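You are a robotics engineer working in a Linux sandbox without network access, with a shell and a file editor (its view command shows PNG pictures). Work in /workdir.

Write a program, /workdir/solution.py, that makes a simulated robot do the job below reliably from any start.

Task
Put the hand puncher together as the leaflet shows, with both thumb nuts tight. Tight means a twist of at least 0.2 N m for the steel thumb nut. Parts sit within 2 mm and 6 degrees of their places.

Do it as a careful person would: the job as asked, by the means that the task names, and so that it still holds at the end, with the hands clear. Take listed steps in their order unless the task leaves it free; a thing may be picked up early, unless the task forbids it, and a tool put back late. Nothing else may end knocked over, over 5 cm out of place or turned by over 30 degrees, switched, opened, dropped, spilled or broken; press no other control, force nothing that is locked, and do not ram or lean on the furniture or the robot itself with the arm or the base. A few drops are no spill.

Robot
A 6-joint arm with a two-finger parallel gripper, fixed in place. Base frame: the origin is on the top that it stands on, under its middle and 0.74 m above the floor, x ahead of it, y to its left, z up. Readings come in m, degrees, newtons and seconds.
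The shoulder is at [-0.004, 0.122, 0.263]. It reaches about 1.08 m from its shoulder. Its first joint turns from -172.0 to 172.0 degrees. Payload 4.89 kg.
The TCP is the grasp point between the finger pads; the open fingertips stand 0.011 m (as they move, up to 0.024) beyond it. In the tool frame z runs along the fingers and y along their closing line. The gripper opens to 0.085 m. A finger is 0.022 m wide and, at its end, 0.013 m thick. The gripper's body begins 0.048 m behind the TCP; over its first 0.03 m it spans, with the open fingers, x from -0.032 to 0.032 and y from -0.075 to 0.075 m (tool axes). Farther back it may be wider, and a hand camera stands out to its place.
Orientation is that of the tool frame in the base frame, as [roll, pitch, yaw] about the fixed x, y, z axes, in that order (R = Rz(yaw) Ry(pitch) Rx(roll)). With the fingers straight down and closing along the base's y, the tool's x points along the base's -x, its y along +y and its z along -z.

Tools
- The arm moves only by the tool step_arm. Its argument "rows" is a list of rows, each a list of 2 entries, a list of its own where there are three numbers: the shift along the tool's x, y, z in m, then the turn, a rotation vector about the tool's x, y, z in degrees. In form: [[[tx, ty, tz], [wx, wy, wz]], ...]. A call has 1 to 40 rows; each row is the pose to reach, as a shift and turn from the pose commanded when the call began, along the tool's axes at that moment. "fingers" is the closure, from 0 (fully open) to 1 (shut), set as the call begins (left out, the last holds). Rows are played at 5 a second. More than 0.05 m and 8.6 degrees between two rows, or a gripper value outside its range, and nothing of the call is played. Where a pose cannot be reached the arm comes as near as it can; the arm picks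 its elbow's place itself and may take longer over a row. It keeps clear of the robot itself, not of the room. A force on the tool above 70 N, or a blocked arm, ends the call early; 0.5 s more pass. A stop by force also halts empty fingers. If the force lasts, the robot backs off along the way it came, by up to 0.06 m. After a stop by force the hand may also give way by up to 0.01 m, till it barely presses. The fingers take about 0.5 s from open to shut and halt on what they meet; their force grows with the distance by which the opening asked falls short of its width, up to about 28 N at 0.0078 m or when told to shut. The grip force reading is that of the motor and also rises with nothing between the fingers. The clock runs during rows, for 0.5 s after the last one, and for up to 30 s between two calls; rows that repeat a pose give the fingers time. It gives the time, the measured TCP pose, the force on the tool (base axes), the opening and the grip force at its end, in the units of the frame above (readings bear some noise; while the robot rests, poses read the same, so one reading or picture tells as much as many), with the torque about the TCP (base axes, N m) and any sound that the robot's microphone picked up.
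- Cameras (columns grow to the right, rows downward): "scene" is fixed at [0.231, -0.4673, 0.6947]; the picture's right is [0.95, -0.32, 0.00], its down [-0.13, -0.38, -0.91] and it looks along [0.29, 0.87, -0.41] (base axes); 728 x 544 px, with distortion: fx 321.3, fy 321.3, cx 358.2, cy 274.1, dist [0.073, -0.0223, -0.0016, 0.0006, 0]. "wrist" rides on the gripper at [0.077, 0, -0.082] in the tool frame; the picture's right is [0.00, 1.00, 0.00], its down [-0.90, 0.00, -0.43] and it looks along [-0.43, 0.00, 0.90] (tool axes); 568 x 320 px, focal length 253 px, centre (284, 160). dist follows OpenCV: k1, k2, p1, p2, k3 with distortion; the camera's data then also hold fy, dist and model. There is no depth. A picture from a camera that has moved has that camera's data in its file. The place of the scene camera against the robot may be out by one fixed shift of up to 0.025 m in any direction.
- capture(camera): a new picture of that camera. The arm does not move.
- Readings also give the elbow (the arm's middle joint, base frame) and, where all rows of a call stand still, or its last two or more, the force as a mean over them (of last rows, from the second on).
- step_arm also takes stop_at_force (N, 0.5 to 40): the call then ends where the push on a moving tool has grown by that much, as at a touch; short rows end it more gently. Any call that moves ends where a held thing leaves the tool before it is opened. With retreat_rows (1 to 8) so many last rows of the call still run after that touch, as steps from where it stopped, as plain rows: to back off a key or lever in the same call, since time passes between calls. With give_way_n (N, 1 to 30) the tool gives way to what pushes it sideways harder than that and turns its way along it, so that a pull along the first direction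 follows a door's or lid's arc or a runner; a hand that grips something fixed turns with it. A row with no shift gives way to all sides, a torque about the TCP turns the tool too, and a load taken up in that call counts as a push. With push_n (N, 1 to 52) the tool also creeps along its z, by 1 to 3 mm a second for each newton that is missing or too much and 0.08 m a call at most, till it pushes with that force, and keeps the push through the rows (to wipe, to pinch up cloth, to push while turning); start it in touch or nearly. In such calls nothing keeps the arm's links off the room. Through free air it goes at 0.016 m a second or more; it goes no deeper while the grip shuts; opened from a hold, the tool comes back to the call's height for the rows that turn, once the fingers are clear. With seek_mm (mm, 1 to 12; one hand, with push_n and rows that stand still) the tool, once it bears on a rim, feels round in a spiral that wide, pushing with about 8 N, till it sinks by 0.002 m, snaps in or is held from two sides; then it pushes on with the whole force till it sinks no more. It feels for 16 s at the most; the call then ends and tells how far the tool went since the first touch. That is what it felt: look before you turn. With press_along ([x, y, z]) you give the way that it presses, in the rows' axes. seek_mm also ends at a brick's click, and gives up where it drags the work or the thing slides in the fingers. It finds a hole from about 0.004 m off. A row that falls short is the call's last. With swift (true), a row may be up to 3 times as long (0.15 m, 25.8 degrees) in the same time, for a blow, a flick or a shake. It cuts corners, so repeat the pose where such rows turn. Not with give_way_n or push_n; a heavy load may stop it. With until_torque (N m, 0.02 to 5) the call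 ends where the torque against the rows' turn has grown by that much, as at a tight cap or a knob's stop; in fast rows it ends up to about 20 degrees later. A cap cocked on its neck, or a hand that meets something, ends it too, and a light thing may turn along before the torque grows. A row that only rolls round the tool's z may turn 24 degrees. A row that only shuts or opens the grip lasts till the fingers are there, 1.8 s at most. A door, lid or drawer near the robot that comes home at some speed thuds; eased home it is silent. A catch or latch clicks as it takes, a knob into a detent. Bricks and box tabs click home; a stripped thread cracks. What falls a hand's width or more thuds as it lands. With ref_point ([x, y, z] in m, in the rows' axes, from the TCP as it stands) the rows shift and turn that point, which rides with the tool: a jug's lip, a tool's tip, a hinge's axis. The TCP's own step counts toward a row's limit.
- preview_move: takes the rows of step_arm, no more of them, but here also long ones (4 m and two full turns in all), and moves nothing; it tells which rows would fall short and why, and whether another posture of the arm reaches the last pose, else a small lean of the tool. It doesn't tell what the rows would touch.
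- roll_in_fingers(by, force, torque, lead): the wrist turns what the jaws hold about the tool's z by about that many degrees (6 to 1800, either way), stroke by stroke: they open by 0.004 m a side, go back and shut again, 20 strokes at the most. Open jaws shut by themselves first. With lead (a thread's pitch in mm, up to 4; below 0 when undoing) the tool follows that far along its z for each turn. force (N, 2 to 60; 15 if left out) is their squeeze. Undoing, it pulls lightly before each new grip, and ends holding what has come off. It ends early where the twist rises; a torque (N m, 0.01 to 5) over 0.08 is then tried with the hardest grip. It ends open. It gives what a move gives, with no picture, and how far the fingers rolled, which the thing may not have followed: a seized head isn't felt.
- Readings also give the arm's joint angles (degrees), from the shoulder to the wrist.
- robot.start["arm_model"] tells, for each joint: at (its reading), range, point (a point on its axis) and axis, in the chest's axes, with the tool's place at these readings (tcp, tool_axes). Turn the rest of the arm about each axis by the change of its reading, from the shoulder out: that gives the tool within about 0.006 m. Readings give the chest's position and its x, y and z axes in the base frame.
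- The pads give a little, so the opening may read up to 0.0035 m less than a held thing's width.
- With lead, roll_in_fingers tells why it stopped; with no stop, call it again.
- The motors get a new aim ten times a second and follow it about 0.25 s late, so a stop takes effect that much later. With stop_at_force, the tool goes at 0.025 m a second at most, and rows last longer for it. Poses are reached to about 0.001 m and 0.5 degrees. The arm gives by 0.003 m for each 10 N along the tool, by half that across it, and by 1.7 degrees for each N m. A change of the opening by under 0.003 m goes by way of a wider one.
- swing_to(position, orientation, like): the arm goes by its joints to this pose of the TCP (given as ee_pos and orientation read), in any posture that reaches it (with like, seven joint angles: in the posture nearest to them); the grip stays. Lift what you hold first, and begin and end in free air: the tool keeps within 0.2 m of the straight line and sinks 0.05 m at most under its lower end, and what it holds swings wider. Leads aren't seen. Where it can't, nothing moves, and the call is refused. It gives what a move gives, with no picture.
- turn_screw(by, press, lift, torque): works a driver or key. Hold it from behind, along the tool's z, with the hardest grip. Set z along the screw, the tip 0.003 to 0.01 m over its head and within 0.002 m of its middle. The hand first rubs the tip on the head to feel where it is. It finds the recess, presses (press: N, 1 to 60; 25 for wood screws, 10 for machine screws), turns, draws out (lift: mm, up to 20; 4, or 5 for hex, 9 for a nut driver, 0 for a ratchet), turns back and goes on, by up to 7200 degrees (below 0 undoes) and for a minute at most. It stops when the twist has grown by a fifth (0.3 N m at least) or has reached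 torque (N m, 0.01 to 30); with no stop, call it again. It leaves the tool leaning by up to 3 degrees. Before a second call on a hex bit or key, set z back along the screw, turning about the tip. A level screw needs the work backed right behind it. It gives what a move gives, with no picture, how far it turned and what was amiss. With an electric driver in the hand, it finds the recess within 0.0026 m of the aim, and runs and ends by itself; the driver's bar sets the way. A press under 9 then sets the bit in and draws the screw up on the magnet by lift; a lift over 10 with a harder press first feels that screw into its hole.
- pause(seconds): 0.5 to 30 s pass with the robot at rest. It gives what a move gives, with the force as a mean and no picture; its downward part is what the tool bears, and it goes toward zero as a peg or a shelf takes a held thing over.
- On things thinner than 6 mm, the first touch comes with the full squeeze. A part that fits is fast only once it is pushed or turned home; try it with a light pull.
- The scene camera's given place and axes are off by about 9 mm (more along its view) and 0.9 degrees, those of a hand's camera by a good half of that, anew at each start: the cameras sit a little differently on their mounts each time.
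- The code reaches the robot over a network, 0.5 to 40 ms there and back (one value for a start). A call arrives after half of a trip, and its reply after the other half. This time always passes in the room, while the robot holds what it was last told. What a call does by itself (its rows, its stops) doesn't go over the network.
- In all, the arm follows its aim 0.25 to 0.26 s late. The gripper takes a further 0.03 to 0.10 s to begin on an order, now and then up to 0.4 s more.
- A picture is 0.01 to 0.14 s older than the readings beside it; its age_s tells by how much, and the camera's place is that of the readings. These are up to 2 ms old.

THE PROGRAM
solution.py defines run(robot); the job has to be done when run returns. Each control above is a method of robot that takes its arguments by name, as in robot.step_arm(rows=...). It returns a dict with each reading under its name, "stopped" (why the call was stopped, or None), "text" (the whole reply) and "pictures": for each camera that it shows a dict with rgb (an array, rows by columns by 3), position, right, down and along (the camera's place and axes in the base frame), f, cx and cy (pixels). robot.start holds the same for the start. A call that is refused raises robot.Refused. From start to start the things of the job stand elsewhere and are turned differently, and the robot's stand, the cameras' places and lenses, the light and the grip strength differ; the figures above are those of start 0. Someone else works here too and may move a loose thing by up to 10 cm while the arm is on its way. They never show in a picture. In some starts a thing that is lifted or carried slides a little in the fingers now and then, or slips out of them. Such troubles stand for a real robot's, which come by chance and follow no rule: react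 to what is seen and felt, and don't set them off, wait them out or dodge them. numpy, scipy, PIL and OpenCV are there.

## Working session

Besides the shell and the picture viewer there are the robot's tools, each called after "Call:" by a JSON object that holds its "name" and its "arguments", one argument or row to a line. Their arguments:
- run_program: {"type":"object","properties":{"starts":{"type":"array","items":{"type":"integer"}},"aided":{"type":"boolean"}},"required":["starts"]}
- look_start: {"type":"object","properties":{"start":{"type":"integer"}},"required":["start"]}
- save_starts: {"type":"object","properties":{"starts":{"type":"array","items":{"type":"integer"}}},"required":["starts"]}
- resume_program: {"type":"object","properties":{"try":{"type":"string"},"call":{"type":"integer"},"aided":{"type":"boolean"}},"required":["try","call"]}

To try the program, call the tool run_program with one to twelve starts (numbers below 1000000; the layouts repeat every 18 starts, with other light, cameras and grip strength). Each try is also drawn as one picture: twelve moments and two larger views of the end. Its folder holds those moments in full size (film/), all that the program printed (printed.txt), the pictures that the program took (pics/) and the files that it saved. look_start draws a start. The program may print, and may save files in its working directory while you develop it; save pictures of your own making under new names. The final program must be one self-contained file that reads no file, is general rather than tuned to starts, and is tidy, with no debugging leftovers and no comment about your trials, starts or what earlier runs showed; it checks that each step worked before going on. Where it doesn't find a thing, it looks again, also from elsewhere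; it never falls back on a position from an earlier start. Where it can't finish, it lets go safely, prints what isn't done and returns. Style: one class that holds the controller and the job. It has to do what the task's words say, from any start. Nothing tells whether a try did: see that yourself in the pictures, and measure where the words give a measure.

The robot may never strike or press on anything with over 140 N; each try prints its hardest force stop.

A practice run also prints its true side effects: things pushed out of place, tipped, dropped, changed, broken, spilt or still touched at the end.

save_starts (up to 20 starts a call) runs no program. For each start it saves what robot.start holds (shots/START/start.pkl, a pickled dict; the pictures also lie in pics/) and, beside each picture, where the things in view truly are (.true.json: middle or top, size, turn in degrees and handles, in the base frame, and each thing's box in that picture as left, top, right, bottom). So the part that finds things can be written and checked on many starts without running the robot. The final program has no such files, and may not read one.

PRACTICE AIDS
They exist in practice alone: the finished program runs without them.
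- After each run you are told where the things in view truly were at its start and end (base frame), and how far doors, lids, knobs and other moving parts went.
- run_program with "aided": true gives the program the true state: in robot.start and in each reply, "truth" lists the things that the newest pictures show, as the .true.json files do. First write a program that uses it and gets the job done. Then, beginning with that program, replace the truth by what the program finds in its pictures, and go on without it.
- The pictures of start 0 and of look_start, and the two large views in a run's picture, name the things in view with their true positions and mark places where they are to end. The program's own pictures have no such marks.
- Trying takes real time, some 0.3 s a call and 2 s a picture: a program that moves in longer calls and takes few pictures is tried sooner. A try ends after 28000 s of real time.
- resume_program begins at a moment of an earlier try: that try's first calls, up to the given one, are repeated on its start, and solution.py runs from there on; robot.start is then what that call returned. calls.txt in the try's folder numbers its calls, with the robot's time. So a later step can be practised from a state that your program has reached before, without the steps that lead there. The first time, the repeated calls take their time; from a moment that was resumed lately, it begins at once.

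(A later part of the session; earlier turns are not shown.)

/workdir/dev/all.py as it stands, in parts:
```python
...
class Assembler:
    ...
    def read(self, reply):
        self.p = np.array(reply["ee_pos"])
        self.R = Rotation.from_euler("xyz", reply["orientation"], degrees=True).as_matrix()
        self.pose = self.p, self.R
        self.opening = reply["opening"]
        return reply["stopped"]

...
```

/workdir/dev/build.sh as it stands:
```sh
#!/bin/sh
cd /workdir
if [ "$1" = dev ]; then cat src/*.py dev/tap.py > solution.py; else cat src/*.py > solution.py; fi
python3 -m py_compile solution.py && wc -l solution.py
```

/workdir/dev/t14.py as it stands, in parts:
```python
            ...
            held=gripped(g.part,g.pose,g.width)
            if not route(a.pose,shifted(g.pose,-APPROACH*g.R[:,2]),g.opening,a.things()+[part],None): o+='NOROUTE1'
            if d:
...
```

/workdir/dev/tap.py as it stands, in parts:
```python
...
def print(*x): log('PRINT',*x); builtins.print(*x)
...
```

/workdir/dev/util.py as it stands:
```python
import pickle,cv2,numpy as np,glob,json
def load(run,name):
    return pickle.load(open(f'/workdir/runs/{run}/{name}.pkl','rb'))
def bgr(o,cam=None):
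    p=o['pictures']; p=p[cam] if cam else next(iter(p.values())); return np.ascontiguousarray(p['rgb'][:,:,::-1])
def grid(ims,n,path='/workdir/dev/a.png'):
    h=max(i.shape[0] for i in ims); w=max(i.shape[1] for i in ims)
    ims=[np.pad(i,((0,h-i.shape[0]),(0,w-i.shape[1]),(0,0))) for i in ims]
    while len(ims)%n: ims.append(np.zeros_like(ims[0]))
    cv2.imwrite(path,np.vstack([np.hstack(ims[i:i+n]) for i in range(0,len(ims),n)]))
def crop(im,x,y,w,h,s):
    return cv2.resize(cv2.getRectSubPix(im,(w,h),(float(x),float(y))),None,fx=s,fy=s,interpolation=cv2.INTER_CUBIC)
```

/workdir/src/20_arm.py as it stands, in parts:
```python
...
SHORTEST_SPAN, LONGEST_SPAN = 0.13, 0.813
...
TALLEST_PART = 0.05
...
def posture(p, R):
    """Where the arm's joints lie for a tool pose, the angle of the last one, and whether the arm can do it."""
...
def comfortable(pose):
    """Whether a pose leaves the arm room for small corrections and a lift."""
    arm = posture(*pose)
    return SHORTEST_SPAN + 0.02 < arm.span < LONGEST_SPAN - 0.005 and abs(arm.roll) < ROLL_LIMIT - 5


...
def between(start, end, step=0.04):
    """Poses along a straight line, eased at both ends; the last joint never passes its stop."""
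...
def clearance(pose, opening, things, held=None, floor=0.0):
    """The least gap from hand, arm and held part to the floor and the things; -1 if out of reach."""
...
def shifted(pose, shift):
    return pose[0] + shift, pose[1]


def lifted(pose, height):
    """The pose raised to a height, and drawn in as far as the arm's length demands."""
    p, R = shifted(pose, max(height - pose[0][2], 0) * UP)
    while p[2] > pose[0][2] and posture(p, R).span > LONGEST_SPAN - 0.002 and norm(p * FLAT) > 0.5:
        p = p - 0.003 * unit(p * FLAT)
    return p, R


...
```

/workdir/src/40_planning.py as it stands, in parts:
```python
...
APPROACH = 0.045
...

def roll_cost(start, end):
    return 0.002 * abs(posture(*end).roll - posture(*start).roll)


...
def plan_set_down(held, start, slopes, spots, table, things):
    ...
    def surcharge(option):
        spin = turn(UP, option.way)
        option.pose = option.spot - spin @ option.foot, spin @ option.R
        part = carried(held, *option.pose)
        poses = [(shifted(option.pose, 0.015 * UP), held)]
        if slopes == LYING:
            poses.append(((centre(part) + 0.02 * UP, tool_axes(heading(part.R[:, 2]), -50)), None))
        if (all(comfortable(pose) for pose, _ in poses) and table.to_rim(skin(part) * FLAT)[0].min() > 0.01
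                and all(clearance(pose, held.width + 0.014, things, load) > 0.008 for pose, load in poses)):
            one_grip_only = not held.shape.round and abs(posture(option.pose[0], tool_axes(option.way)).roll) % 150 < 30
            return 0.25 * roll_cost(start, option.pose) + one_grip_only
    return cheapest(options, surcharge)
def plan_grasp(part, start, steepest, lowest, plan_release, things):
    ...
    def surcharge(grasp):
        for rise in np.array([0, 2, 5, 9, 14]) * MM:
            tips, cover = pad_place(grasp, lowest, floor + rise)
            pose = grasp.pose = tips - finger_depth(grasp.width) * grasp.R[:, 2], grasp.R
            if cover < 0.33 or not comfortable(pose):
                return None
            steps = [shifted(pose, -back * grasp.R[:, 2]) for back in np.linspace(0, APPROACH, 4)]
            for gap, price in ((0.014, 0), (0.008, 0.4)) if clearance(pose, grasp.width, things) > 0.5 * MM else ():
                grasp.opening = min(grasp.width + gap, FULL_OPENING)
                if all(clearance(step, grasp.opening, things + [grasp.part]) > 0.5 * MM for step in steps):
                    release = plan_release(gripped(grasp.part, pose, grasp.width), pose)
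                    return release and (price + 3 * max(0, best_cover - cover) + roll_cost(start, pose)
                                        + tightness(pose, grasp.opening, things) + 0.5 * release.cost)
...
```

```bash
cd /workdir/dev; sed -e "s/o+='NOROUTE1'/pickle.dump((a.pose,shifted(g.pose,-APPROACH*g.R[:,2]),g.opening,a.things()+[part]),open('nr.pkl','wb'))/" t14.py > t14b.py; python3 t14b.py 1 >/dev/null; cat > t13.py <<'E'
from lib import *
start,end,op,things=pickle.load(open('nr.pkl','rb')); print(end[0],end[1][:,2],posture(*end).roll,posture(*end).span)
for h in (0,.11,.19,.34):
    a,b=lifted(start,h),lifted(end,h)
    print(h,np.round([1000*clearance(p,op,things,None,TALLEST_PART) for p in between(a,b,.015)]),np.round([1000*clearance(p,op,things) for p in between(end,b,.01)[2:]]))
E
python3 t13.py
```

```text
[ 0.419 -0.16   0.062] [ 0.629  0.    -0.777] -63.11223496496627 0.13541537848033186
0 [ 66.  63.  58.  53.  48.  43.  42.  43.  38.  33.  28.  23.  18.  13.   9.   4.  -0.  -4.  -8. -11. -12.] [24. 24.]
0.11 [   67.    52.    51.    60.    58.    55.    56.    58.    57.    54.    52.    49.    47.    45.    42.    41.    39.    37.    36. -1000.] [   32.    39. -1000. -1000. -1000. -1000.]
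0.19 [ 87.  87.  87.  86.  86.  85. 106. 107. 111. 110. 110. 112. 113. 113. 114. 114. 114. 115. 116. 116.] [   34. -1000. -1000. -1000. -1000.    77.    86.    95.   104.   113.   122.   131.   137.   140.]
0.34 [237. 237. 237. 236. 236. 235. 235. 234. 234. 234. 248. 240. 232. 225. 217. 210. 202. 194. 188. 186.] [   35. -1000. -1000. -1000. -1000.    80.    90.    99.   109.   118.   128.   137.   145.   152.   154.   156.   165.   166.   176.   180.   185.   186.   186.   186.
   186.   186.   186.   186.   186.]
```

```bash
cd /workdir; python3 - <<'E'
def sub(path, old, new, n=1):
    s=open(path).read(); assert s.count(old)==n,(path,old,s.count(old)); open(path,'w').write(s.replace(old,new))
p='src/40_planning.py'
sub(p,'''def roll_cost(start, end):
    return 0.002 * abs(posture(*end).roll - posture(*start).roll)
''','''def effort(start, end):
    """A cost for rolling the wrist far and for folding the arm up."""
    arm = posture(*end)
    return 0.002 * abs(arm.roll - posture(*start).roll) + 15 * max(0, 0.26 - arm.span)
''')
s=open(p).read().replace('0.25 * roll_cost(start, option.pose) + one_grip_only','0.4 * sum(effort(start, pose) for pose, _ in poses) + one_grip_only').replace('roll_cost','effort'); open(p,'w').write(s)
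sub(p,'''            if cover < 0.33 or not comfortable(pose):
                return None
            steps = [shifted(pose, -back * grasp.R[:, 2]) for back in np.linspace(0, APPROACH, 4)]
''','''            steps = [shifted(pose, -back * grasp.R[:, 2]) for back in np.linspace(0, APPROACH, 4)]
            if cover < 0.33 or not comfortable(pose) or posture(*steps[-1]).span < SHORTEST_SPAN + 0.02:
                return None
''')
E
cd dev; python3 t14.py 1 3 10; cd ..; dev/build.sh dev
```

```text
1 die:D0/0(3) die:S19/0>t0 D0/0(9) strip:S11/15>t0 D0/0(3) bar:S4/0>t0 D0/0(2) nut:D0/0(1) nut:D0/0(2) spring:D0/0(2) spring:D0/0(5) pin:D0/0(2) pin:S25/69>t90 D39/51(7)
3 die:D0/0(2) die:S42/42>t0 D0/0(12) strip:D0/0(1) bar:D0/0(1) nut:D0/0(2) nut:D0/0(2) spring:D0/0(2) spring:D0/0(12) pin:D0/0(2) pin:D6/6(6)
10 die:D0/0(2) die:D0/0(4) strip:D0/0(0) bar:S6/0>t0 D0/0(2) nut:D0/0(1) nut:S36/36>t0 D0/0(4) spring:D0/0(2) spring:D6/6(3) pin:D0/0(2) pin:D0/0(2)
1568 solution.py
```

Call:
{"name": "run_program", "arguments": {
  "starts": [18,19,21,27],
  "aided": true
}}

```text
start 18: the program ran to its end; ended at 1686 s after 623 calls; force stops 0; side effects: none; picture: runs/009_start18/film.png
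truly, at the start (base frame, m): hand punch base middle [0.455, 0.092, 0.027], turned 171.0 degrees; stop strip middle [0.936, 0.107, 0.016], turned 177.0 degrees; guide bar middle [0.974, -0.001, 0.016], turned 162.0 degrees; punch die middle [0.801, -0.056, 0.009], turned -116.0 degrees; rubber spring middle [0.584, 0.0, 0.01], turned -10.0 degrees; punch pin middle [0.955, 0.212, 0.024], turned -128.0 degrees; punch die middle [1.091, 0.12, 0.009], turned -179.0 degrees; rubber spring middle [0.669, 0.119, 0.01], turned -77.0 degrees; punch pin middle [0.833, 0.209, 0.016], turned 176.0 degrees; steel thumb nut middle [0.692, -0.003, 0.008], turned 81.0 degrees; steel thumb nut middle [0.616, 0.134, 0.008], turned 78.0 degrees
truly, at the end (base frame, m): hand punch base middle [0.454, 0.094, 0.027], turned 170.0 degrees; stop strip middle [0.452, 0.081, 0.024], turned 170.0 degrees; guide bar middle [0.454, 0.091, 0.038], turned 170.0 degrees; punch die middle [0.49, 0.102, 0.02], turned -106.0 degrees; rubber spring middle [0.49, 0.103, 0.052], turned -3.0 degrees; punch pin middle [0.423, 0.115, 0.056], turned -178.0 degrees; punch die middle [0.423, 0.114, 0.02], turned -135.0 degrees; rubber spring middle [0.423, 0.115, 0.052], turned -87.0 degrees; punch pin middle [0.49, 0.103, 0.056], turned 156.0 degrees; steel thumb nut middle [0.373, 0.086, 0.052], turned 36.0 degrees; steel thumb nut middle [0.527, 0.058, 0.052], turned 25.0 degrees
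truly, parts that move: plate cleaner flip lid turns from 0 (shut) to 140 (open) degrees: 125 at the start, 125 to 125 on the way, 125 at the end
Setback: the die is no longer in the fingers.
Setback: the strip is no longer in the fingers.
Setback: a nut did not come tight.
Setback: the pin is not where it was.
The hand puncher is assembled and both nuts are tight.

start 19: the program ran to its end; ended at 1864 s after 708 calls; force stops 0; side effects: none; picture: runs/009_start19/film.png
truly, at the start (base frame, m): hand punch base middle [0.49, 0.054, 0.027], turned 173.0 degrees; stop strip middle [0.997, 0.085, 0.015], turned -38.0 degrees; guide bar middle [0.934, -0.113, 0.014], turned 153.0 degrees; punch die middle [0.791, -0.079, 0.018], turned 62.0 degrees; rubber spring middle [0.78, -0.13, 0.01], turned 40.0 degrees; punch pin middle [0.527, -0.077, 0.024], turned 56.0 degrees; punch die middle [0.869, 0.126, 0.009], turned -144.0 degrees; rubber spring middle [0.612, -0.14, 0.01], turned 113.0 degrees; punch pin middle [0.65, -0.04, 0.014], turned -93.0 degrees; steel thumb nut middle [0.666, -0.105, 0.008], turned 69.0 degrees; steel thumb nut middle [0.793, 0.069, 0.017], turned -82.0 degrees; punch parts board middle [0.84, 0.01, 0.021], turned -180.0 degrees
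truly, at the end (base frame, m): hand punch base middle [0.489, 0.055, 0.027], turned 172.0 degrees; stop strip middle [0.488, 0.042, 0.024], turned 172.0 degrees; guide bar middle [0.49, 0.052, 0.038], turned 172.0 degrees; rubber spring middle [0.459, 0.074, 0.052], turned 57.0 degrees; punch pin middle [0.525, 0.065, 0.056], turned 84.0 degrees; rubber spring middle [0.526, 0.065, 0.052], turned 128.0 degrees; punch pin middle [0.459, 0.074, 0.056], turned 7.0 degrees; steel thumb nut middle [0.564, 0.022, 0.052], turned 37.0 degrees; steel thumb nut middle [0.409, 0.044, 0.052], turned -120.0 degrees
truly, parts that move: plate cleaner flip lid turns from 0 (shut) to 140 (open) degrees: 125 at the start, 125 to 125 on the way, 125 at the end
Setback: the die is not between the fingers.
Setback: the strip is no longer in the fingers.
Setback: the bar cannot be grasped as it lies.
Setback: step_arm was refused: row 1 steps farther than a row can; nothing moved.
Setback: step_arm was refused: row 1 steps farther than a row can; nothing moved.
The hand puncher is assembled and both nuts are tight.

start 21: the program ran to its end; ended at 1205 s after 392 calls; force stops 0; side effects: none; picture: runs/009_start21/film.png
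truly, at the start (base frame, m): hand punch base middle [0.445, 0.005, 0.027], turned -162.0 degrees; stop strip middle [0.93, 0.017, 0.016], turned 180.0 degrees; guide bar middle [0.965, -0.087, 0.016], turned 175.0 degrees; punch die middle [0.928, 0.065, 0.018], turned -64.0 degrees; rubber spring middle [0.739, 0.126, 0.01], turned -54.0 degrees; punch pin middle [0.906, 0.127, 0.024], turned 117.0 degrees; punch die middle [1.113, 0.048, 0.009], turned -151.0 degrees; rubber spring middle [0.64, 0.124, 0.01], turned -109.0 degrees; punch pin middle [0.636, -0.094, 0.024], turned -41.0 degrees; steel thumb nut middle [0.642, -0.006, 0.008], turned 168.0 degrees; steel thumb nut middle [0.762, -0.144, 0.008], turned -23.0 degrees; plate cleaner cap middle [0.55, -0.47, 0.231], turned -165.0 degrees; plate cleaner flip lid middle [0.558, -0.499, 0.254], turned to 125.0 degrees (shut 0.0, open 140.0); plate cleaner bottle middle [0.55, -0.47, 0.119], turned -165.0 degrees; leaflet middle [0.875, -0.344, 0.133], turned 171.0 degrees; large printing plate middle [0.276, -0.356, 0.0], turned -180.0 degrees
truly, at the end (base frame, m): hand punch base middle [0.443, 0.006, 0.027], turned -162.0 degrees; guide bar middle [0.443, 0.003, 0.038], turned -163.0 degrees; punch die middle [0.47, 0.03, 0.02], turned -87.0 degrees; rubber spring middle [0.405, 0.009, 0.052], turned -17.0 degrees; punch pin middle [0.405, 0.01, 0.056], turned 115.0 degrees; punch die middle [0.406, 0.01, 0.02], turned -112.0 degrees; rubber spring middle [0.47, 0.03, 0.052], turned -131.0 degrees; punch pin middle [0.471, 0.03, 0.056], turned -23.0 degrees; steel thumb nut middle [0.524, 0.009, 0.052], turned 142.0 degrees; steel thumb nut middle [0.375, -0.039, 0.052], turned 152.0 degrees
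truly, parts that move: plate cleaner flip lid turns from 0 (shut) to 140 (open) degrees: 125 at the start, 125 to 125 on the way, 125 at the end
Setback: the leaflet is nowhere to be seen.
The hand puncher is assembled and both nuts are tight.

start 27: the program ran to its end; ended at 1894 s after 639 calls; force stops 0; side effects: none; picture: runs/009_start27/film.png
truly, at the start (base frame, m): hand punch base middle [0.526, -0.163, 0.027], turned 106.0 degrees; stop strip middle [0.811, -0.504, 0.016], turned 135.0 degrees; guide bar middle [0.729, -0.594, 0.014], turned -42.0 degrees; punch die middle [0.879, -0.626, 0.009], turned -162.0 degrees; rubber spring middle [0.589, -0.326, 0.01], turned -49.0 degrees; punch pin middle [0.585, -0.499, 0.024], turned 5.0 degrees; punch die middle [0.938, -0.563, 0.011], turned -139.0 degrees; rubber spring middle [0.643, -0.38, 0.01], turned 112.0 degrees; punch pin middle [0.487, -0.299, 0.024], turned -31.0 degrees; steel thumb nut middle [0.745, -0.284, 0.008], turned -43.0 degrees; steel thumb nut middle [0.416, -0.369, 0.008], turned 9.0 degrees
truly, at the end (base frame, m): hand punch base middle [0.524, -0.162, 0.027], turned 106.0 degrees; stop strip middle [0.512, -0.166, 0.024], turned 106.0 degrees; guide bar middle [0.522, -0.163, 0.038], turned 106.0 degrees; rubber spring middle [0.548, -0.19, 0.052], turned -40.0 degrees; punch pin middle [0.53, -0.125, 0.056], turned 34.0 degrees; punch die middle [0.659, -0.296, 0.009], turned -165.0 degrees; rubber spring middle [0.53, -0.125, 0.052], turned 122.0 degrees; punch pin middle [0.548, -0.19, 0.056], turned -25.0 degrees; steel thumb nut middle [0.481, -0.094, 0.052], turned -97.0 degrees; steel thumb nut middle [0.525, -0.243, 0.052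], turned 8.0 degrees
Setback: the die is no longer in the fingers.
Setback: the strip is no longer in the fingers.
Setback: the pin is not between the fingers.
Setback: the pin is not between the fingers.
The hand puncher is assembled and both nuts are tight.
```

```bash
cd /workdir; cut -c1-260 runs/009_start27/log.txt | head -120
```

```text
#8 11s overview !!base t0/0 d[-6.0 5.2 -0.1] y0.4, leaflet 0.79 t0 at [ 528.87 -656.21  132.5 ], board 0.81 t0 at [ 771.84 -474.94   20.5 ] cpu4
#16 31s calibrate_camera [-0.36  0.15  0.14] [-0.8  -0.36  0.02] base t0/0 d[0.4 -0.1 -0.1] y0.2 cpu1
#31 51s survey leaflet 0.77 t0/0 d[-0.2 -3.8 -0.5] y0.1, board 0.80 t0/0 d[-0.3 0.3 -0.5] y0.1, strip 0.91 t0/0 d[0.3 0.4 -0.5] y0.1, bar 0.78 t12/12 d[-0.8 0.2 0.4] y-0.1, spring 0.87 t0/0 d[0.3 -0.3 0.0], spring 0.84 t0/0 d[0.4 0.5 -0.0], die 0.75 t93/90 d[-
#36 88s inspect die 0.79 t0/0 d[0.4 0.1 -0.5] r1.08 cpu2
#36 88s choose_grasp direct False lean 39 slant 39 open 36 cost 1.60 cpu3
#44 104s see_held [-1.1   0.02  0.02] [0.   0.38 0.  ] model: die t0/0 d[-0.6 0.4 -0.5] open 21.0 cpu0
#44 104s pick support 0.77 open 21.0 die t0/0 d[-0.6 0.4 -0.5] arm [ 0.32 -0.07  0.19] cpu0
#48 119s set_down at [ 660.63 -295.15    0.22] tilt 0 low 1.0 cpu0
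#53 130s inspect die 0.87 t0/0 d[-0.5 0.4 -0.5] r0.72 cpu2
#53 130s choose_grasp direct True lean 0 slant 0 open 36 cost 0.01 cpu1
#61 144s see_held [-0.15  0.06 -0.46] [ 0.02 -1.45  0.  ] model: die t0/0 d[0.2 0.4 -0.5] open 21.3 cpu0
#61 144s pick support 0.81 open 21.3 die t0/0 d[0.2 0.4 -0.5] arm [-0.97  0.47 -0.5 ] cpu0
#64 151s see_held [-0.71  0.08 -0.03] [ 0.02 -1.36  0.  ] model: die t0/0 d[-0.3 0.2 0.1] open 21.3 cpu0
#64 151s locate_base support 0.83 base t0/0 d[0.2 0.5 -0.1] y-0.2 cpu0
#68 162s     step_arm seek stopped in row 2: it sank and bears again, or is held from two sides;   [ 0.4 -1.4 -0.6]
#69 164s lower_into True [ 1.15  0.63 -0.56] cpu0
#76 174s locate_base support 0.87 base t0/0 d[0.6 0.1 -0.1] y0.1 cpu0
#76 174s seated ok | support 0.85 die 0.85 t1/0 d[-0.6 0.2 -0.5] off [-0.15  0.67 -0.37] cpu0
#80 187s inspect die 0.79 t89/90 d[-0.8 -0.3 -0.2] r1.09 cpu2
#80 187s choose_grasp direct False lean 37 slant 54 open 36 cost 3.07 cpu1
#88 201s see_held [-0.02  0.04  0.62] [0.01 4.44 0.01] model: die t91/90 d[-1.0 0.9 -0.2] open 21.7 cpu0
#88 201s pick support 0.73 open 21.7 die t91/90 d[-1.0 0.9 -0.2] arm [ 0.16 -0.02 -0.08] cpu0
#89 209s PRINT Setback: the die is no longer in the fingers.
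#98 224s overview base t0/0 d[0.1 0.1 -0.1] y0.3, leaflet 0.77 t0/0 d[-1.1 -3.5 -0.5] y-0.1, board 0.79 t0/0 d[-0.9 0.4 -0.5] y0.1 cpu3
#102 234s locate_base support 0.89 base t0/0 d[0.4 0.2 -0.1] y0.1 cpu0
#102 234s seated ok | support 0.44 !!die 0.44 t0/0 d[-20.1 65.7 -1.9] off [-0.37  0.68 -1.8 ] cpu0
#116 253s survey leaflet 0.79 t0/0 d[-0.4 -3.4 -0.5] y0.1, board 0.81 t0/0 d[-0.3 0.5 -0.5] y0.1, strip 0.88 t0/0 d[0.4 0.5 -0.5] y0.1, bar 0.78 t12/12 d[-0.8 0.6 0.7] y-0.1, spring 0.87 t0/0 d[0.5 -0.1 0.0], spring 0.84 t0/0 d[0.5 0.7 -0.0], pin 0.74 t0/0 d[-
#122 282s inspect strip 0.89 t0/0 d[0.3 0.6 -0.5] y-0.0 r0.95 cpu3
#122 282s choose_grasp direct True lean 0 slant 0 open 36 cost 0.30 cpu0
#130 299s see_held [-0.35  0.16 -0.29] [ 0.03 -0.25  0.27] model: strip t0/0 d[0.0 0.3 -0.6] y0.3 open 22.0 cpu0
#130 299s pick support 0.84 open 22.0 strip t0/0 d[0.0 0.3 -0.6] y0.3 arm [-0.4   0.04  0.11] cpu1
#133 307s see_held [-0.43  0.12  2.08] [ 0.03 -0.9   0.14] model: strip t0/0 d[-0.1 0.8 3.5] y-0.1 open 22.0 cpu0
#138 320s set_down at [ 424.6  -245.39    3.26] tilt 0 low 2.9 cpu0
#145 330s inspect strip 0.90 t0/0 d[-0.2 0.1 -0.5] y0.1 r0.49 cpu3
#145 330s choose_grasp direct True lean 0 slant 0 open 36 cost 0.02 cpu0
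#153 344s see_held [ 0.12  0.06 -0.46] [ 0.02 -0.41  0.06] model: strip t0/0 d[0.2 0.2 -0.4] y0.0 open 21.9 cpu0
#153 344s pick support 0.85 open 21.9 strip t0/0 d[0.2 0.2 -0.4] y0.0 arm [ 0.4  -0.16 -0.71] cpu0
#154 346s     step_arm  stopped in row 9: the held thing left the tool; the commanded pose is   [0.6 0.2 0.3]
#154 346s PRINT Setback: the strip is no longer in the fingers.
#163 360s overview base t0/0 d[-0.1 -0.0 -0.1] y0.5, leaflet 0.78 t0/0 d[-0.8 -3.4 -0.5] y-0.1, board 0.83 t0/0 d[-0.8 0.2 -0.5] y0.1 cpu3
#167 370s locate_base support 0.82 base t0/0 d[0.6 -0.1 -0.1] y0.2 cpu0
#167 370s seated None | support 0.09 !!strip 0.09 t0/0 d[-0.3 -0.3 -38.2] y0.4 off [ 0.12 -0.8  -0.7 ] cpu0
#195 423s survey leaflet 0.79 t0/0 d[-0.1 -3.5 -0.5] y0.1, board 0.86 t0/0 d[-0.3 0.4 -0.5] y0.1, strip 0.88 t0/0 d[-0.4 0.3 -0.5] y-0.3, bar 0.77 t12/12 d[-0.8 0.5 0.7] y-0.1, spring 0.87 t0/0 d[0.2 -0.1 0.0], spring 0.87 t0/0 d[0.0 0.6 0.0], pin 0.74 t0/0 d[
#201 466s inspect strip 0.89 t0/0 d[0.3 0.7 -0.5] y-0.3 r0.49 cpu3
#201 466s choose_grasp direct True lean 0 slant 0 open 36 cost 0.01 cpu0
#209 479s see_held [-0.16  0.18 -1.38] [ 0.02 -1.32  0.01] model: strip t0/0 d[0.4 0.7 -0.2] y-0.5 open 22.0 cpu0
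#209 479s pick support 0.85 open 22.0 strip t0/0 d[0.4 0.7 -0.2] y-0.5 arm [-0.03  0.82  0.49] cpu0
#212 484s see_held [-0.38 -0.01  1.8 ] [-0.   -1.49 -0.06] model: strip t0/0 d[-0.1 0.2 2.8] y-0.5 open 22.0 cpu0
#217 498s set_down at [375.15 -80.4    2.85] tilt 0 low 2.8 cpu1
#224 508s inspect strip 0.89 t0/0 d[0.1 0.9 -0.5] y0.0 r0.38 cpu3
#224 508s choose_grasp direct True lean 0 slant 0 open 36 cost 1.16 cpu2
#232 524s see_held [-0.26 -0.06 -0.97] [-0.01 -0.82  0.02] model: strip t0/0 d[0.3 0.3 -0.4] y0.1 open 22.1 cpu0
#232 524s pick support 0.85 open 22.1 strip t0/0 d[0.3 0.3 -0.4] y0.1 arm [-0.54  0.75  0.8 ] cpu0
#235 530s see_held [0.33 0.03 0.48] [-0.01  0.05  0.1 ] model: strip t0/0 d[-0.0 0.6 0.4] y0.1 open 22.1 cpu0
#240 544s set_down at [374.39 -80.06  -0.22] tilt 0 low -0.4 cpu1
#247 555s inspect strip 0.90 t0/0 d[0.6 0.2 -0.5] y-0.0 r0.38 cpu4
#247 555s choose_grasp direct True lean 0 slant 0 open 36 cost 1.31 cpu2
#255 572s see_held [-0.13  0.11 -0.63] [ 0.03 -0.49 -0.  ] model: strip t0/0 d[-0.1 -0.0 -0.3] y-0.1 open 22.1 cpu0
#255 572s pick support 0.85 open 22.1 strip t0/0 d[-0.1 -0.0 -0.3] y-0.1 arm [0.5  0.08 0.38] cpu0
#258 579s see_held [ 0.4   0.09 -0.05] [ 0.04 -0.15 -0.  ] model: strip t0/0 d[0.3 -0.8 0.5] y0.2 open 22.1 cpu0
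#258 579s locate_base support 0.64 base t0/0 d[0.3 0.1 -0.1] y0.2 cpu0
#261 590s lower_into True [ 0.66 -0.12  0.14] cpu0
#268 601s locate_base support 0.81 base t0/0 d[0.6 0.1 -0.1] y0.3 cpu0
#268 601s seated ok | support 0.92 strip 0.92 t0/0 d[-0.0 -0.2 0.4] y0.2 off [0.36 0.26 0.9 ] cpu0
#275 618s inspect bar 0.82 t12/12 d[-0.4 0.4 0.4] y-0.1 r0.94 cpu3
#275 618s choose_grasp direct False lean 1 slant 12 open 72 cost 1.99 cpu12
#283 643s see_held [-0.01  0.25  2.44] [-0.09  0.25  0.08] model: !!bar t0/12 d[0.4 0.1 0.5] y-0.4 open 59.3 cpu0
#283 643s pick support 0.84 open 59.3 !!bar t0/12 d[0.4 0.1 0.5] y-0.4 arm [-0.   -0.43 -0.07] cpu0
#287 659s set_down at [374.48 -79.91   6.56] tilt 0 low 6.2 cpu1
#294 670s inspect bar 0.87 t1/0 d[0.4 0.4 0.6] y-0.5 r0.38 cpu3
#294 670s choose_grasp direct True lean 1 slant 0 open 72 cost 1.42 cpu2
#301 685s see_held [ 0.15  0.03 -0.19] [-0.07 -0.05  0.08] model: bar t1/0 d[0.4 0.5 0.6] y-0.3 open 57.9 cpu0
#301 685s pick support 0.81 open 57.9 bar t1/0 d[0.4 0.5 0.6] y-0.3 arm [-0.21 -0.39 -0.25] cpu0
#304 694s see_held [ 0.47 -0.06 -0.28] [-0.08 -0.04  0.15] model: bar t0/1 d[-0.5 -0.2 -0.1] y0.2 open 57.9 cpu0
#304 694s locate_base support 0.57 base t0/0 d[0.4 -0.1 -0.1] y0.2 cpu0
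#308 715s     step_arm seek stopped in row 2: it sank and bears again, or is held from two sides;   [-0.2 -0.1 -2.5]
#309 716s lower_into True [ 0.68  0.92 -0.64] cpu0
#316 726s locate_base support 0.85 base t0/0 d[0.5 0.2 -0.1] y0.1 cpu0
#316 726s seated ok | support 0.89 bar 0.89 t1/0 d[-0.1 -0.3 0.7] y0.1 off [0.79 0.46 0.66] cpu0
#320 735s inspect nut 0.70 t0/0 d[0.1 -1.1 -0.5] r0.56 cpu3
#320 735s choose_grasp direct False lean 12 slant 12 open 41 cost 0.60 cpu9
#328 758s see_held [ 0.32 -0.04 -0.12] [-0.01 -1.84  0.  ] model: nut t0/1 d[-0.3 -1.1 -0.5] open 27.0 cpu0
#328 758s pick support 0.73 open 27.0 nut t0/1 d[-0.3 -1.1 -0.5] arm [-0.12  0.66  0.48] cpu0
#332 770s set_down at [ 534.15 -394.57   -0.08] tilt 0 low 0.2 cpu0
#337 778s inspect nut 0.72 t0/0 d[-0.7 -0.7 -0.5] r0.66 cpu2
#337 778s choose_grasp direct True lean 0 slant 0 open 41 cost 0.01 cpu1
#345 792s see_held [ 0.56  0.04 -0.65] [ 0.01 -1.04  0.  ] model: nut t0/2 d[-0.6 0.0 -0.5] open 26.8 cpu0
#345 792s pick support 0.68 open 26.8 nut t0/2 d[-0.6 0.0 -0.5] arm [-0.01 -0.4   0.1 ] cpu0
#348 798s see_held [-0.75  0.03  0.25] [-0.01  1.    0.  ] model: nut t0/2 d[-0.2 -0.0 0.1] open 26.8 cpu0
#353 811s set_down at [ 535.68 -395.31   -0.19] tilt 0 low 0.0 cpu0
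#358 819s inspect nut 0.71 t0/0 d[-0.3 -0.9 -0.5] r0.67 cpu2
#358 819s choose_grasp direct True lean 0 slant 0 open 41 cost 0.02 cpu1
#366 833s see_held [-0.41 -0.1  -0.29] [-0.01  1.06  0.  ] model: nut t0/1 d[0.5 0.1 -0.5] open 26.8 cpu0
#366 833s pick support 0.72 open 26.8 nut t0/1 d[0.5 0.1 -0.5] arm [-0.18  0.12  0.5 ] cpu0
#369 839s see_held [-0.38  0.01 -0.55] [ 0.03  1.15 -0.  ] model: nut t0/1 d[0.5 -0.2 -0.3] open 26.8 cpu0
#369 839s locate_base support 0.81 base t0/0 d[0.4 0.1 -0.1] y0.2 cpu0
#372 844s lower_into True [-0.32 -0.41  7.29] cpu0
#373 904s     roll_in_fingers  None 1020.0 [-0.6 -0.9 -0.8]
#374 973s     roll_in_fingers  None 1080.0 [-0.4 -0.4  1.4]
#375 999s     roll_in_fingers  the twist at the wrist rose to the torque asked for 159.0 [ 0.1 -0.2  0. ]
#381 1008s locate_base support 0.87 base t0/0 d[-0.3 1.0 -0.1] y-0.2 cpu0
#381 1008s seated ok | support 0.74 nut 0.74 t1/0 d[-1.0 0.4 1.3] off [-0.89 -0.42  0.82] cpu0
#385 1018s inspect nut 0.73 t0/0 d[-0.9 0.2 -0.5] r0.80 cpu2
#385 1018s choose_grasp direct True lean 0 slant 0 open 41 cost 0.13 cpu1
#392 1031s see_held [-0.92 -0.04 -0.06] [-0.01  1.08  0.  ] model: nut t0/1 d[-0.3 0.0 -0.5] open 27.0 cpu0
#392 1031s pick support 0.66 open 27.0 nut t0/1 d[-0.3 0.0 -0.5] arm [0.75 0.35 0.8 ] cpu0
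#395 1038s see_held [-1.07 -0.06 -0.05] [-0.01  0.99  0.  ] model: nut t0/1 d[0.6 -0.2 -0.7] open 27.0 cpu0
#395 1038s locate_base support 0.82 base t0/0 d[-0.5 0.0 -0.1] y-0.5 cpu0
#398 1043s lower_into True [-0.25  0.07  7.86] cpu0
#399 1110s     roll_in_fingers  None 1160.0 [ 0.6 -0.4  0.4]
#400 1169s     roll_in_fingers  None 900.0 [-0.5  0.9  0.4]
#401 1238s     roll_in_fingers  None 364.0 [-0.4 -0.7 -0.3]
#402 1303s     roll_in_fingers  the twist at the wrist rose to the torque asked for 404.0 [-0.3 -0.2  0.4]
#408 1312s locate_base support 0.89 base t0/0 d[0.6 0.8 -0.1] y-0.2 cpu0
#408 1312s seated ok | support 0.78 nut 0.78 t2/0 d[1.1 -0.1 0.9] off [ 0.2  -0.8   0.48] cpu0
#412 1318s locate_base support 0.87 base t0/0 d[0.7 0.2 -0.1] y-0.1 cpu0
#412 1318s seated ok | support 0.75 nut 0.75 t2/0 d[0.5 -0.3 1.8] off [-0.31 -0.32  1.22] cpu0
#418 1340s     roll_in_fingers  the twist at the wrist rose to the torque asked for 2.0 [-0.5 -0.5  0.8]
#424 1349s locate_base support 0.84 base t0/0 d[0.6 0.3 -0.1] y-0.1 cpu0
#424 1349s seated ok | support 0.72 nut 0.72 t2/0 d[0.6 -0.2 2.0] off [-0.1  -0.37  1.48] cpu0
```

```bash
cd /workdir && ls && wc -l src/*.py dev/*.py && cat dev/build.sh && cat src/10_geometry.py
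```

```text
__pycache__
dev
pics
runs
shots
solution.py
src
start0
   244 src/10_geometry.py
   136 src/20_arm.py
   151 src/30_vision.py
   253 src/35_finding.py
   241 src/40_planning.py
   482 src/50_job.py
  1507 dev/all.py
    32 dev/base.py
    76 dev/exp1.py
    45 dev/kin.py
    18 dev/lay.py
    41 dev/lib.py
    60 dev/meas.py
    27 dev/t1.py
     8 dev/t10.py
    34 dev/t11.py
    36 dev/t11a.py
    12 dev/t12.py
     5 dev/t13.py
    27 dev/t14.py
    27 dev/t14b.py
    49 dev/t2.py
    33 dev/t3.py
    10 dev/t4.py
    18 dev/t5.py
    22 dev/t6.py
    33 dev/t7.py
    26 dev/t8.py
    21 dev/t9.py
    61 dev/tap.py
     6 dev/trace.py
    12 dev/util.py
     4 dev/v1.py
    10 dev/v2.py
     9 dev/v3.py
    15 dev/v4.py
     8 dev/v5.py
     5 dev/v6.py
  3804 total
#!/bin/sh
cd /workdir
if [ "$1" = dev ]; then cat src/*.py dev/tap.py > solution.py; else cat src/*.py > solution.py; fi
python3 -m py_compile solution.py && wc -l solution.py
"""Assembles the hand puncher: dies, stop strip, guide bar, thumb nuts, springs, pins.

Everything is found with the wrist camera, by colour first and then by fitting edge models
of the parts to its pictures. Grasps and paths are checked against those models.
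Lengths are in metres and angles in degrees, unless a name or comment says otherwise.
"""
from collections import Counter
from functools import lru_cache
from itertools import product
from types import SimpleNamespace as Record

import cv2
import numpy as np
from scipy import ndimage
from scipy.linalg import block_diag
from scipy.spatial import ConvexHull, KDTree
from scipy.spatial.transform import Rotation

MM = 0.001
UP = np.array([0.0, 0.0, 1.0])
FLAT = np.array([1.0, 1.0, 0.0])


# ---------------------------------------------------------------- geometry

def norm(v):
    return np.sqrt(np.square(v).sum(-1))


def unit(v):
    v = np.asarray(v, float)
    return v / np.maximum(norm(v), 1e-12)[..., None]


def turn(axis, degrees):
    return Rotation.from_rotvec(unit(axis) * degrees, degrees=True).as_matrix()


def turn_vector(R):
    return Rotation.from_matrix(R).as_rotvec(degrees=True)


def angle(a, b):
    return np.degrees(np.arccos(np.clip(unit(a) @ unit(b), -1, 1)))


def heading(v):
    return np.degrees(np.arctan2(v[1], v[0]))


def wrap(degrees):
    return (degrees + 180) % 360 - 180


def along(degrees):
    return np.array([np.cos(np.radians(degrees)), np.sin(np.radians(degrees)), 0.0])


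def tip_over(a, b):
    """The shortest rotation that takes direction a to direction b."""
    axis = np.cross(a, b)
    return turn(axis if norm(axis) > 1e-9 else np.cross(a, [0.6, 0.8, 0.1]), angle(a, b))


def grid(*axes):
    return np.stack(np.meshgrid(*axes, indexing="ij"), -1).reshape(-1, len(axes))


def spread(low, high, step):
    return np.linspace(low, high, int(np.ceil((high - low) / step - 1e-9)) + 1)


def circle(x, y, z, radius, count):
    t = (np.arange(count) + 0.5) * 2 * np.pi / count
    out = np.column_stack([np.cos(t), np.sin(t), 0 * t])
    return np.array([x, y, z]) + radius * out, np.cross(UP, out)


def segment(a, b, step):
    a, b = np.array(a, float), np.array(b, float)
    count = max(2, int(round(norm(b - a) / step)))
    t = (np.arange(count)[:, None] + 0.5) / count
    return a + (b - a) * t, np.tile(unit(b - a), (count, 1))


def rectangle(x0, x1, y0, y1):
    return [(x0, y0), (x1, y0), (x1, y1), (x0, y1)]


def raised(corners, z):
    return [(x, y, z) for x, y in corners]


def box_corners(box):
    return grid(box[0:2], box[2:4], box[4:6])


def box_skin(box, step):
    points = grid(*(spread(box[k], box[k + 1], step) for k in (0, 2, 4)))
    return points[(np.isclose(points, box[0::2]) | np.isclose(points, box[1::2])).any(1)]


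def drum_rims(drum):
    x, y, radius, *ends = drum
    return np.vstack([circle(x, y, z, radius, 16)[0] for z in ends])


# ---------------------------------------------------------------- models of the things

def shape(colour, boxes=(), drums=(), wedges=(), outlines=(), holes=(), step=8):
    """A model from sizes in mm; its origin is the middle of its underside.

    boxes: (x0, x1, y0, y1, z0, z1); drums: (x, y, radius, z0, z1); holes: (x, y, z, radius);
    wedges and outlines are lists of corners.
    """
    edges = [segment(a, b, step) for corners in outlines for a, b in zip(corners, corners[1:] + corners[:1])]
    edges += [circle(x, y, z, r, 12 if r < 6 else 20) for x, y, z, r in holes]
    edges += [circle(x, y, z, r, 8 if r < 5 else 24) for x, y, r, *ends in drums for z in ends]
    boxes, drums = np.reshape(boxes, (-1, 6)) * MM, np.reshape(drums, (-1, 5)) * MM
    solids = [box_corners(box) for box in boxes] + [np.array(wedge) * MM for wedge in wedges]
    rims = [drum_rims(drum) for drum in drums]
    skin = np.vstack(solids + rims + [box_skin(box, step * MM) for box in boxes])
    return Record(colour=colour, drums=drums, skin=skin, round=not solids,
                  hulls=[np.linspace(solid[:, None], solid, 9).reshape(-1, 3) for solid in solids] + rims,
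                  faces=[np.unique(ConvexHull(solid).equations.round(7), axis=0) for solid in solids],
                  points=np.vstack([e[0] for e in edges]) * MM, tangents=np.vstack([e[1] for e in edges]),
                  middle=(skin.min(0) + skin.max(0)) / 2, size=np.ptp(skin, axis=0))


STRIP_OUTLINE = [(-95, 20.6), (-95, -20.6), (-73, -20.6), (-73, -1.5), (73, -1.5), (73, -20.6), (95, -20.6), (95, 20.6)]
LEAFLET_FACE = [(-210, -96, 1), (210, -96, 1), (210, 57, 265), (-210, 57, 265)]
SHAPES = {
    "base": shape("blue", boxes=[(-100, 100, -50, 50, 0, 17.8)], drums=[(x, 22, 3.8, 17.8, 53.8) for x in (-78, 78)],
                  outlines=[raised(rectangle(-99.9, 99.9, -49.9, 49.9), 17.6)],
                  holes=[(x, -15, 17.6, 11.4) for x in (-34, 34)]),
    "strip": shape("white", boxes=[(-95, 95, -1.5, 20.6, 0, 13), (-95, -73, -20.6, 20.6, 0, 13), (73, 95, -20.6, 20.6, 0, 13)],
                   outlines=[raised(STRIP_OUTLINE, z) for z in (0, 13)],
                   holes=[(x, 9.5, 13, 4.2) for x in (-78, 78)], step=6),
    "bar": shape("steel", boxes=[(-95, 95, -29.1, 29.1, 0, 14)],
                 outlines=[raised(rectangle(-95, 95, -29.1, 29.1), z) for z in (0, 14)],
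                 holes=[(x, 18.4, 14, 4.2) for x in (-78, 78)] + [(x, -18.6, 14, 9.9) for x in (-34, 34)], step=7),
    "die": shape("brass", drums=[(0, 0, 10.85, 0.8, 16.2)], holes=[(0, 0, z, 3.9) for z in (0, 17)]),
    "nut": shape("steel", drums=[(0, 0, 13.05, 0.3, 14.7)], holes=[(0, 0, z, 4.4) for z in (0, 15)]),
    "spring": shape("red", drums=[(0, 0, 9.25, 0.6, 19.4)], holes=[(0, 0, z, 3.6) for z in (0, 20)]),
    "pin": shape("black", drums=[(0, 0, 13.6, 31.5, 44), (0, 0, 8.8, 44, 48.6), (0, 0, 2.85, 0, 31.5)]),
    "board": shape("wood", boxes=[(-150, 150, -105, 105, 0, 9), (93, 137, -15, 95, 9, 41)],
                   outlines=[raised(rectangle(-150, 150, -105, 105), 8.8), raised(rectangle(93, 137, -15, 95), 41)],
                   holes=[(115, y, 41, 3.7) for y in (10, 70)], step=10),
    "leaflet": shape("white", wedges=[LEAFLET_FACE + [(-210, 97, 0), (210, 97, 0)]], outlines=[LEAFLET_FACE], step=20),
    "clutter": shape(None, boxes=[(190, 420, 50, 350, 0, 245)], outlines=[raised(rectangle(190, 420, 50, 350), 0)], step=80),
}


def body(kind, R, p):
    return Record(kind=kind, shape=SHAPES[kind], R=np.array(R, float), p=np.array(p, float))


def centred(kind, R, centre):
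    return body(kind, R, centre - R @ SHAPES[kind].middle)


def carried(thing, p, R):
    """A thing given in a frame, as it stands when that frame is at p with the axes R."""
    return body(thing.kind, R @ thing.R, p + R @ thing.p)


def relative(thing, p, R):
    return body(thing.kind, R.T @ thing.R, (thing.p - p) @ R)


def members(thing, riders):
    """A thing together with the parts that ride on it, which are given in its frame."""
    return [thing] + [carried(rider, thing.p, thing.R) for rider in riders]


def without(things, thing):
    return [other for other in things if other is not thing]


def centre(thing):
    return thing.p + thing.R @ thing.shape.middle


def skin(thing):
    return thing.shape.skin @ thing.R.T + thing.p


def tilt(thing):
    return angle(thing.R[:, 2], UP)


def distance(points, thing):
    """How far the points lie outside a thing; never more than in truth."""
    local = (points - thing.p) @ thing.R
    gaps = [(local @ faces[:, :3].T + faces[:, 3]).max(-1) for faces in thing.shape.faces]
    for x, y, radius, z0, z1 in thing.shape.drums:
        height = local[..., 2]
        gaps.append(np.maximum(norm(local[..., :2] - [x, y]) - radius, np.maximum(z0 - height, height - z1)))
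    return np.min(gaps, axis=0)


def ground(point, things):
    """The height of the highest surface over a point of the table."""
    column = point * FLAT + np.arange(0, 80, 0.5)[:, None] * MM * UP
    return max([0.0] + [column[distance(column, thing) < 0.2 * MM, 2].max(initial=0) for thing in things])


def edges(thing, eye):
    """Points and tangents of the edges of a thing, with its round sides as seen from the eye."""
    points, tangents = [thing.shape.points], [thing.shape.tangents]
    local = (eye - thing.p) @ thing.R
    for x, y, radius, z0, z1 in thing.shape.drums:
        to_eye = (local - [x, y, 0]) * FLAT
        if norm(to_eye) > 1.5 * radius and z1 - z0 > 8 * MM:
            ahead, out = radius / norm(to_eye), unit(to_eye)
            for side in (-1, 1):
                foot = [x, y, 0] + radius * (ahead * out + side * np.sqrt(1 - ahead ** 2) * np.array([-out[1], out[0], 0]))
                line = segment(foot + z0 * UP, foot + z1 * UP, 3 * MM)
                points.append(line[0])
                tangents.append(line[1])
    return np.vstack(points) @ thing.R.T + thing.p, np.vstack(tangents) @ thing.R.T


def hidden(points, eye, things, shrink=0.25 * MM):
    """Which points have one of the things between them and the eye."""
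    out = np.zeros(len(points), bool)
    sight = unit(points - eye)
    for thing in things:
        offset = centre(thing) - eye
        if not (offset @ offset - (sight @ offset) ** 2 < thing.shape.size @ thing.shape.size / 4).any():
            continue
        start = (points - thing.p) @ thing.R
        ray = (eye - thing.p) @ thing.R - start + 1e-12
        for faces in thing.shape.faces:
            rate = ray @ faces[:, :3].T
            t = -(start @ faces[:, :3].T + faces[:, 3] + shrink) / rate
            out |= np.where(rate < 0, t, 0).max(1) < np.where(rate > 0, t, 1).min(1)
        for x, y, radius, z0, z1 in thing.shape.drums:
            offset = start[:, :2] - [x, y]
            t0, t1 = (z0 + shrink - start[:, 2]) / ray[:, 2], (z1 - shrink - start[:, 2]) / ray[:, 2]
            low, high = np.maximum(np.minimum(t0, t1), 0), np.minimum(np.maximum(t0, t1), 1)
            nearest = np.clip(-(offset * ray[:, :2]).sum(1) / (ray[:, :2] ** 2).sum(1), low, high)
            out |= (low < high) & (norm(offset + nearest[:, None] * ray[:, :2]) < radius - shrink)
    return out
```

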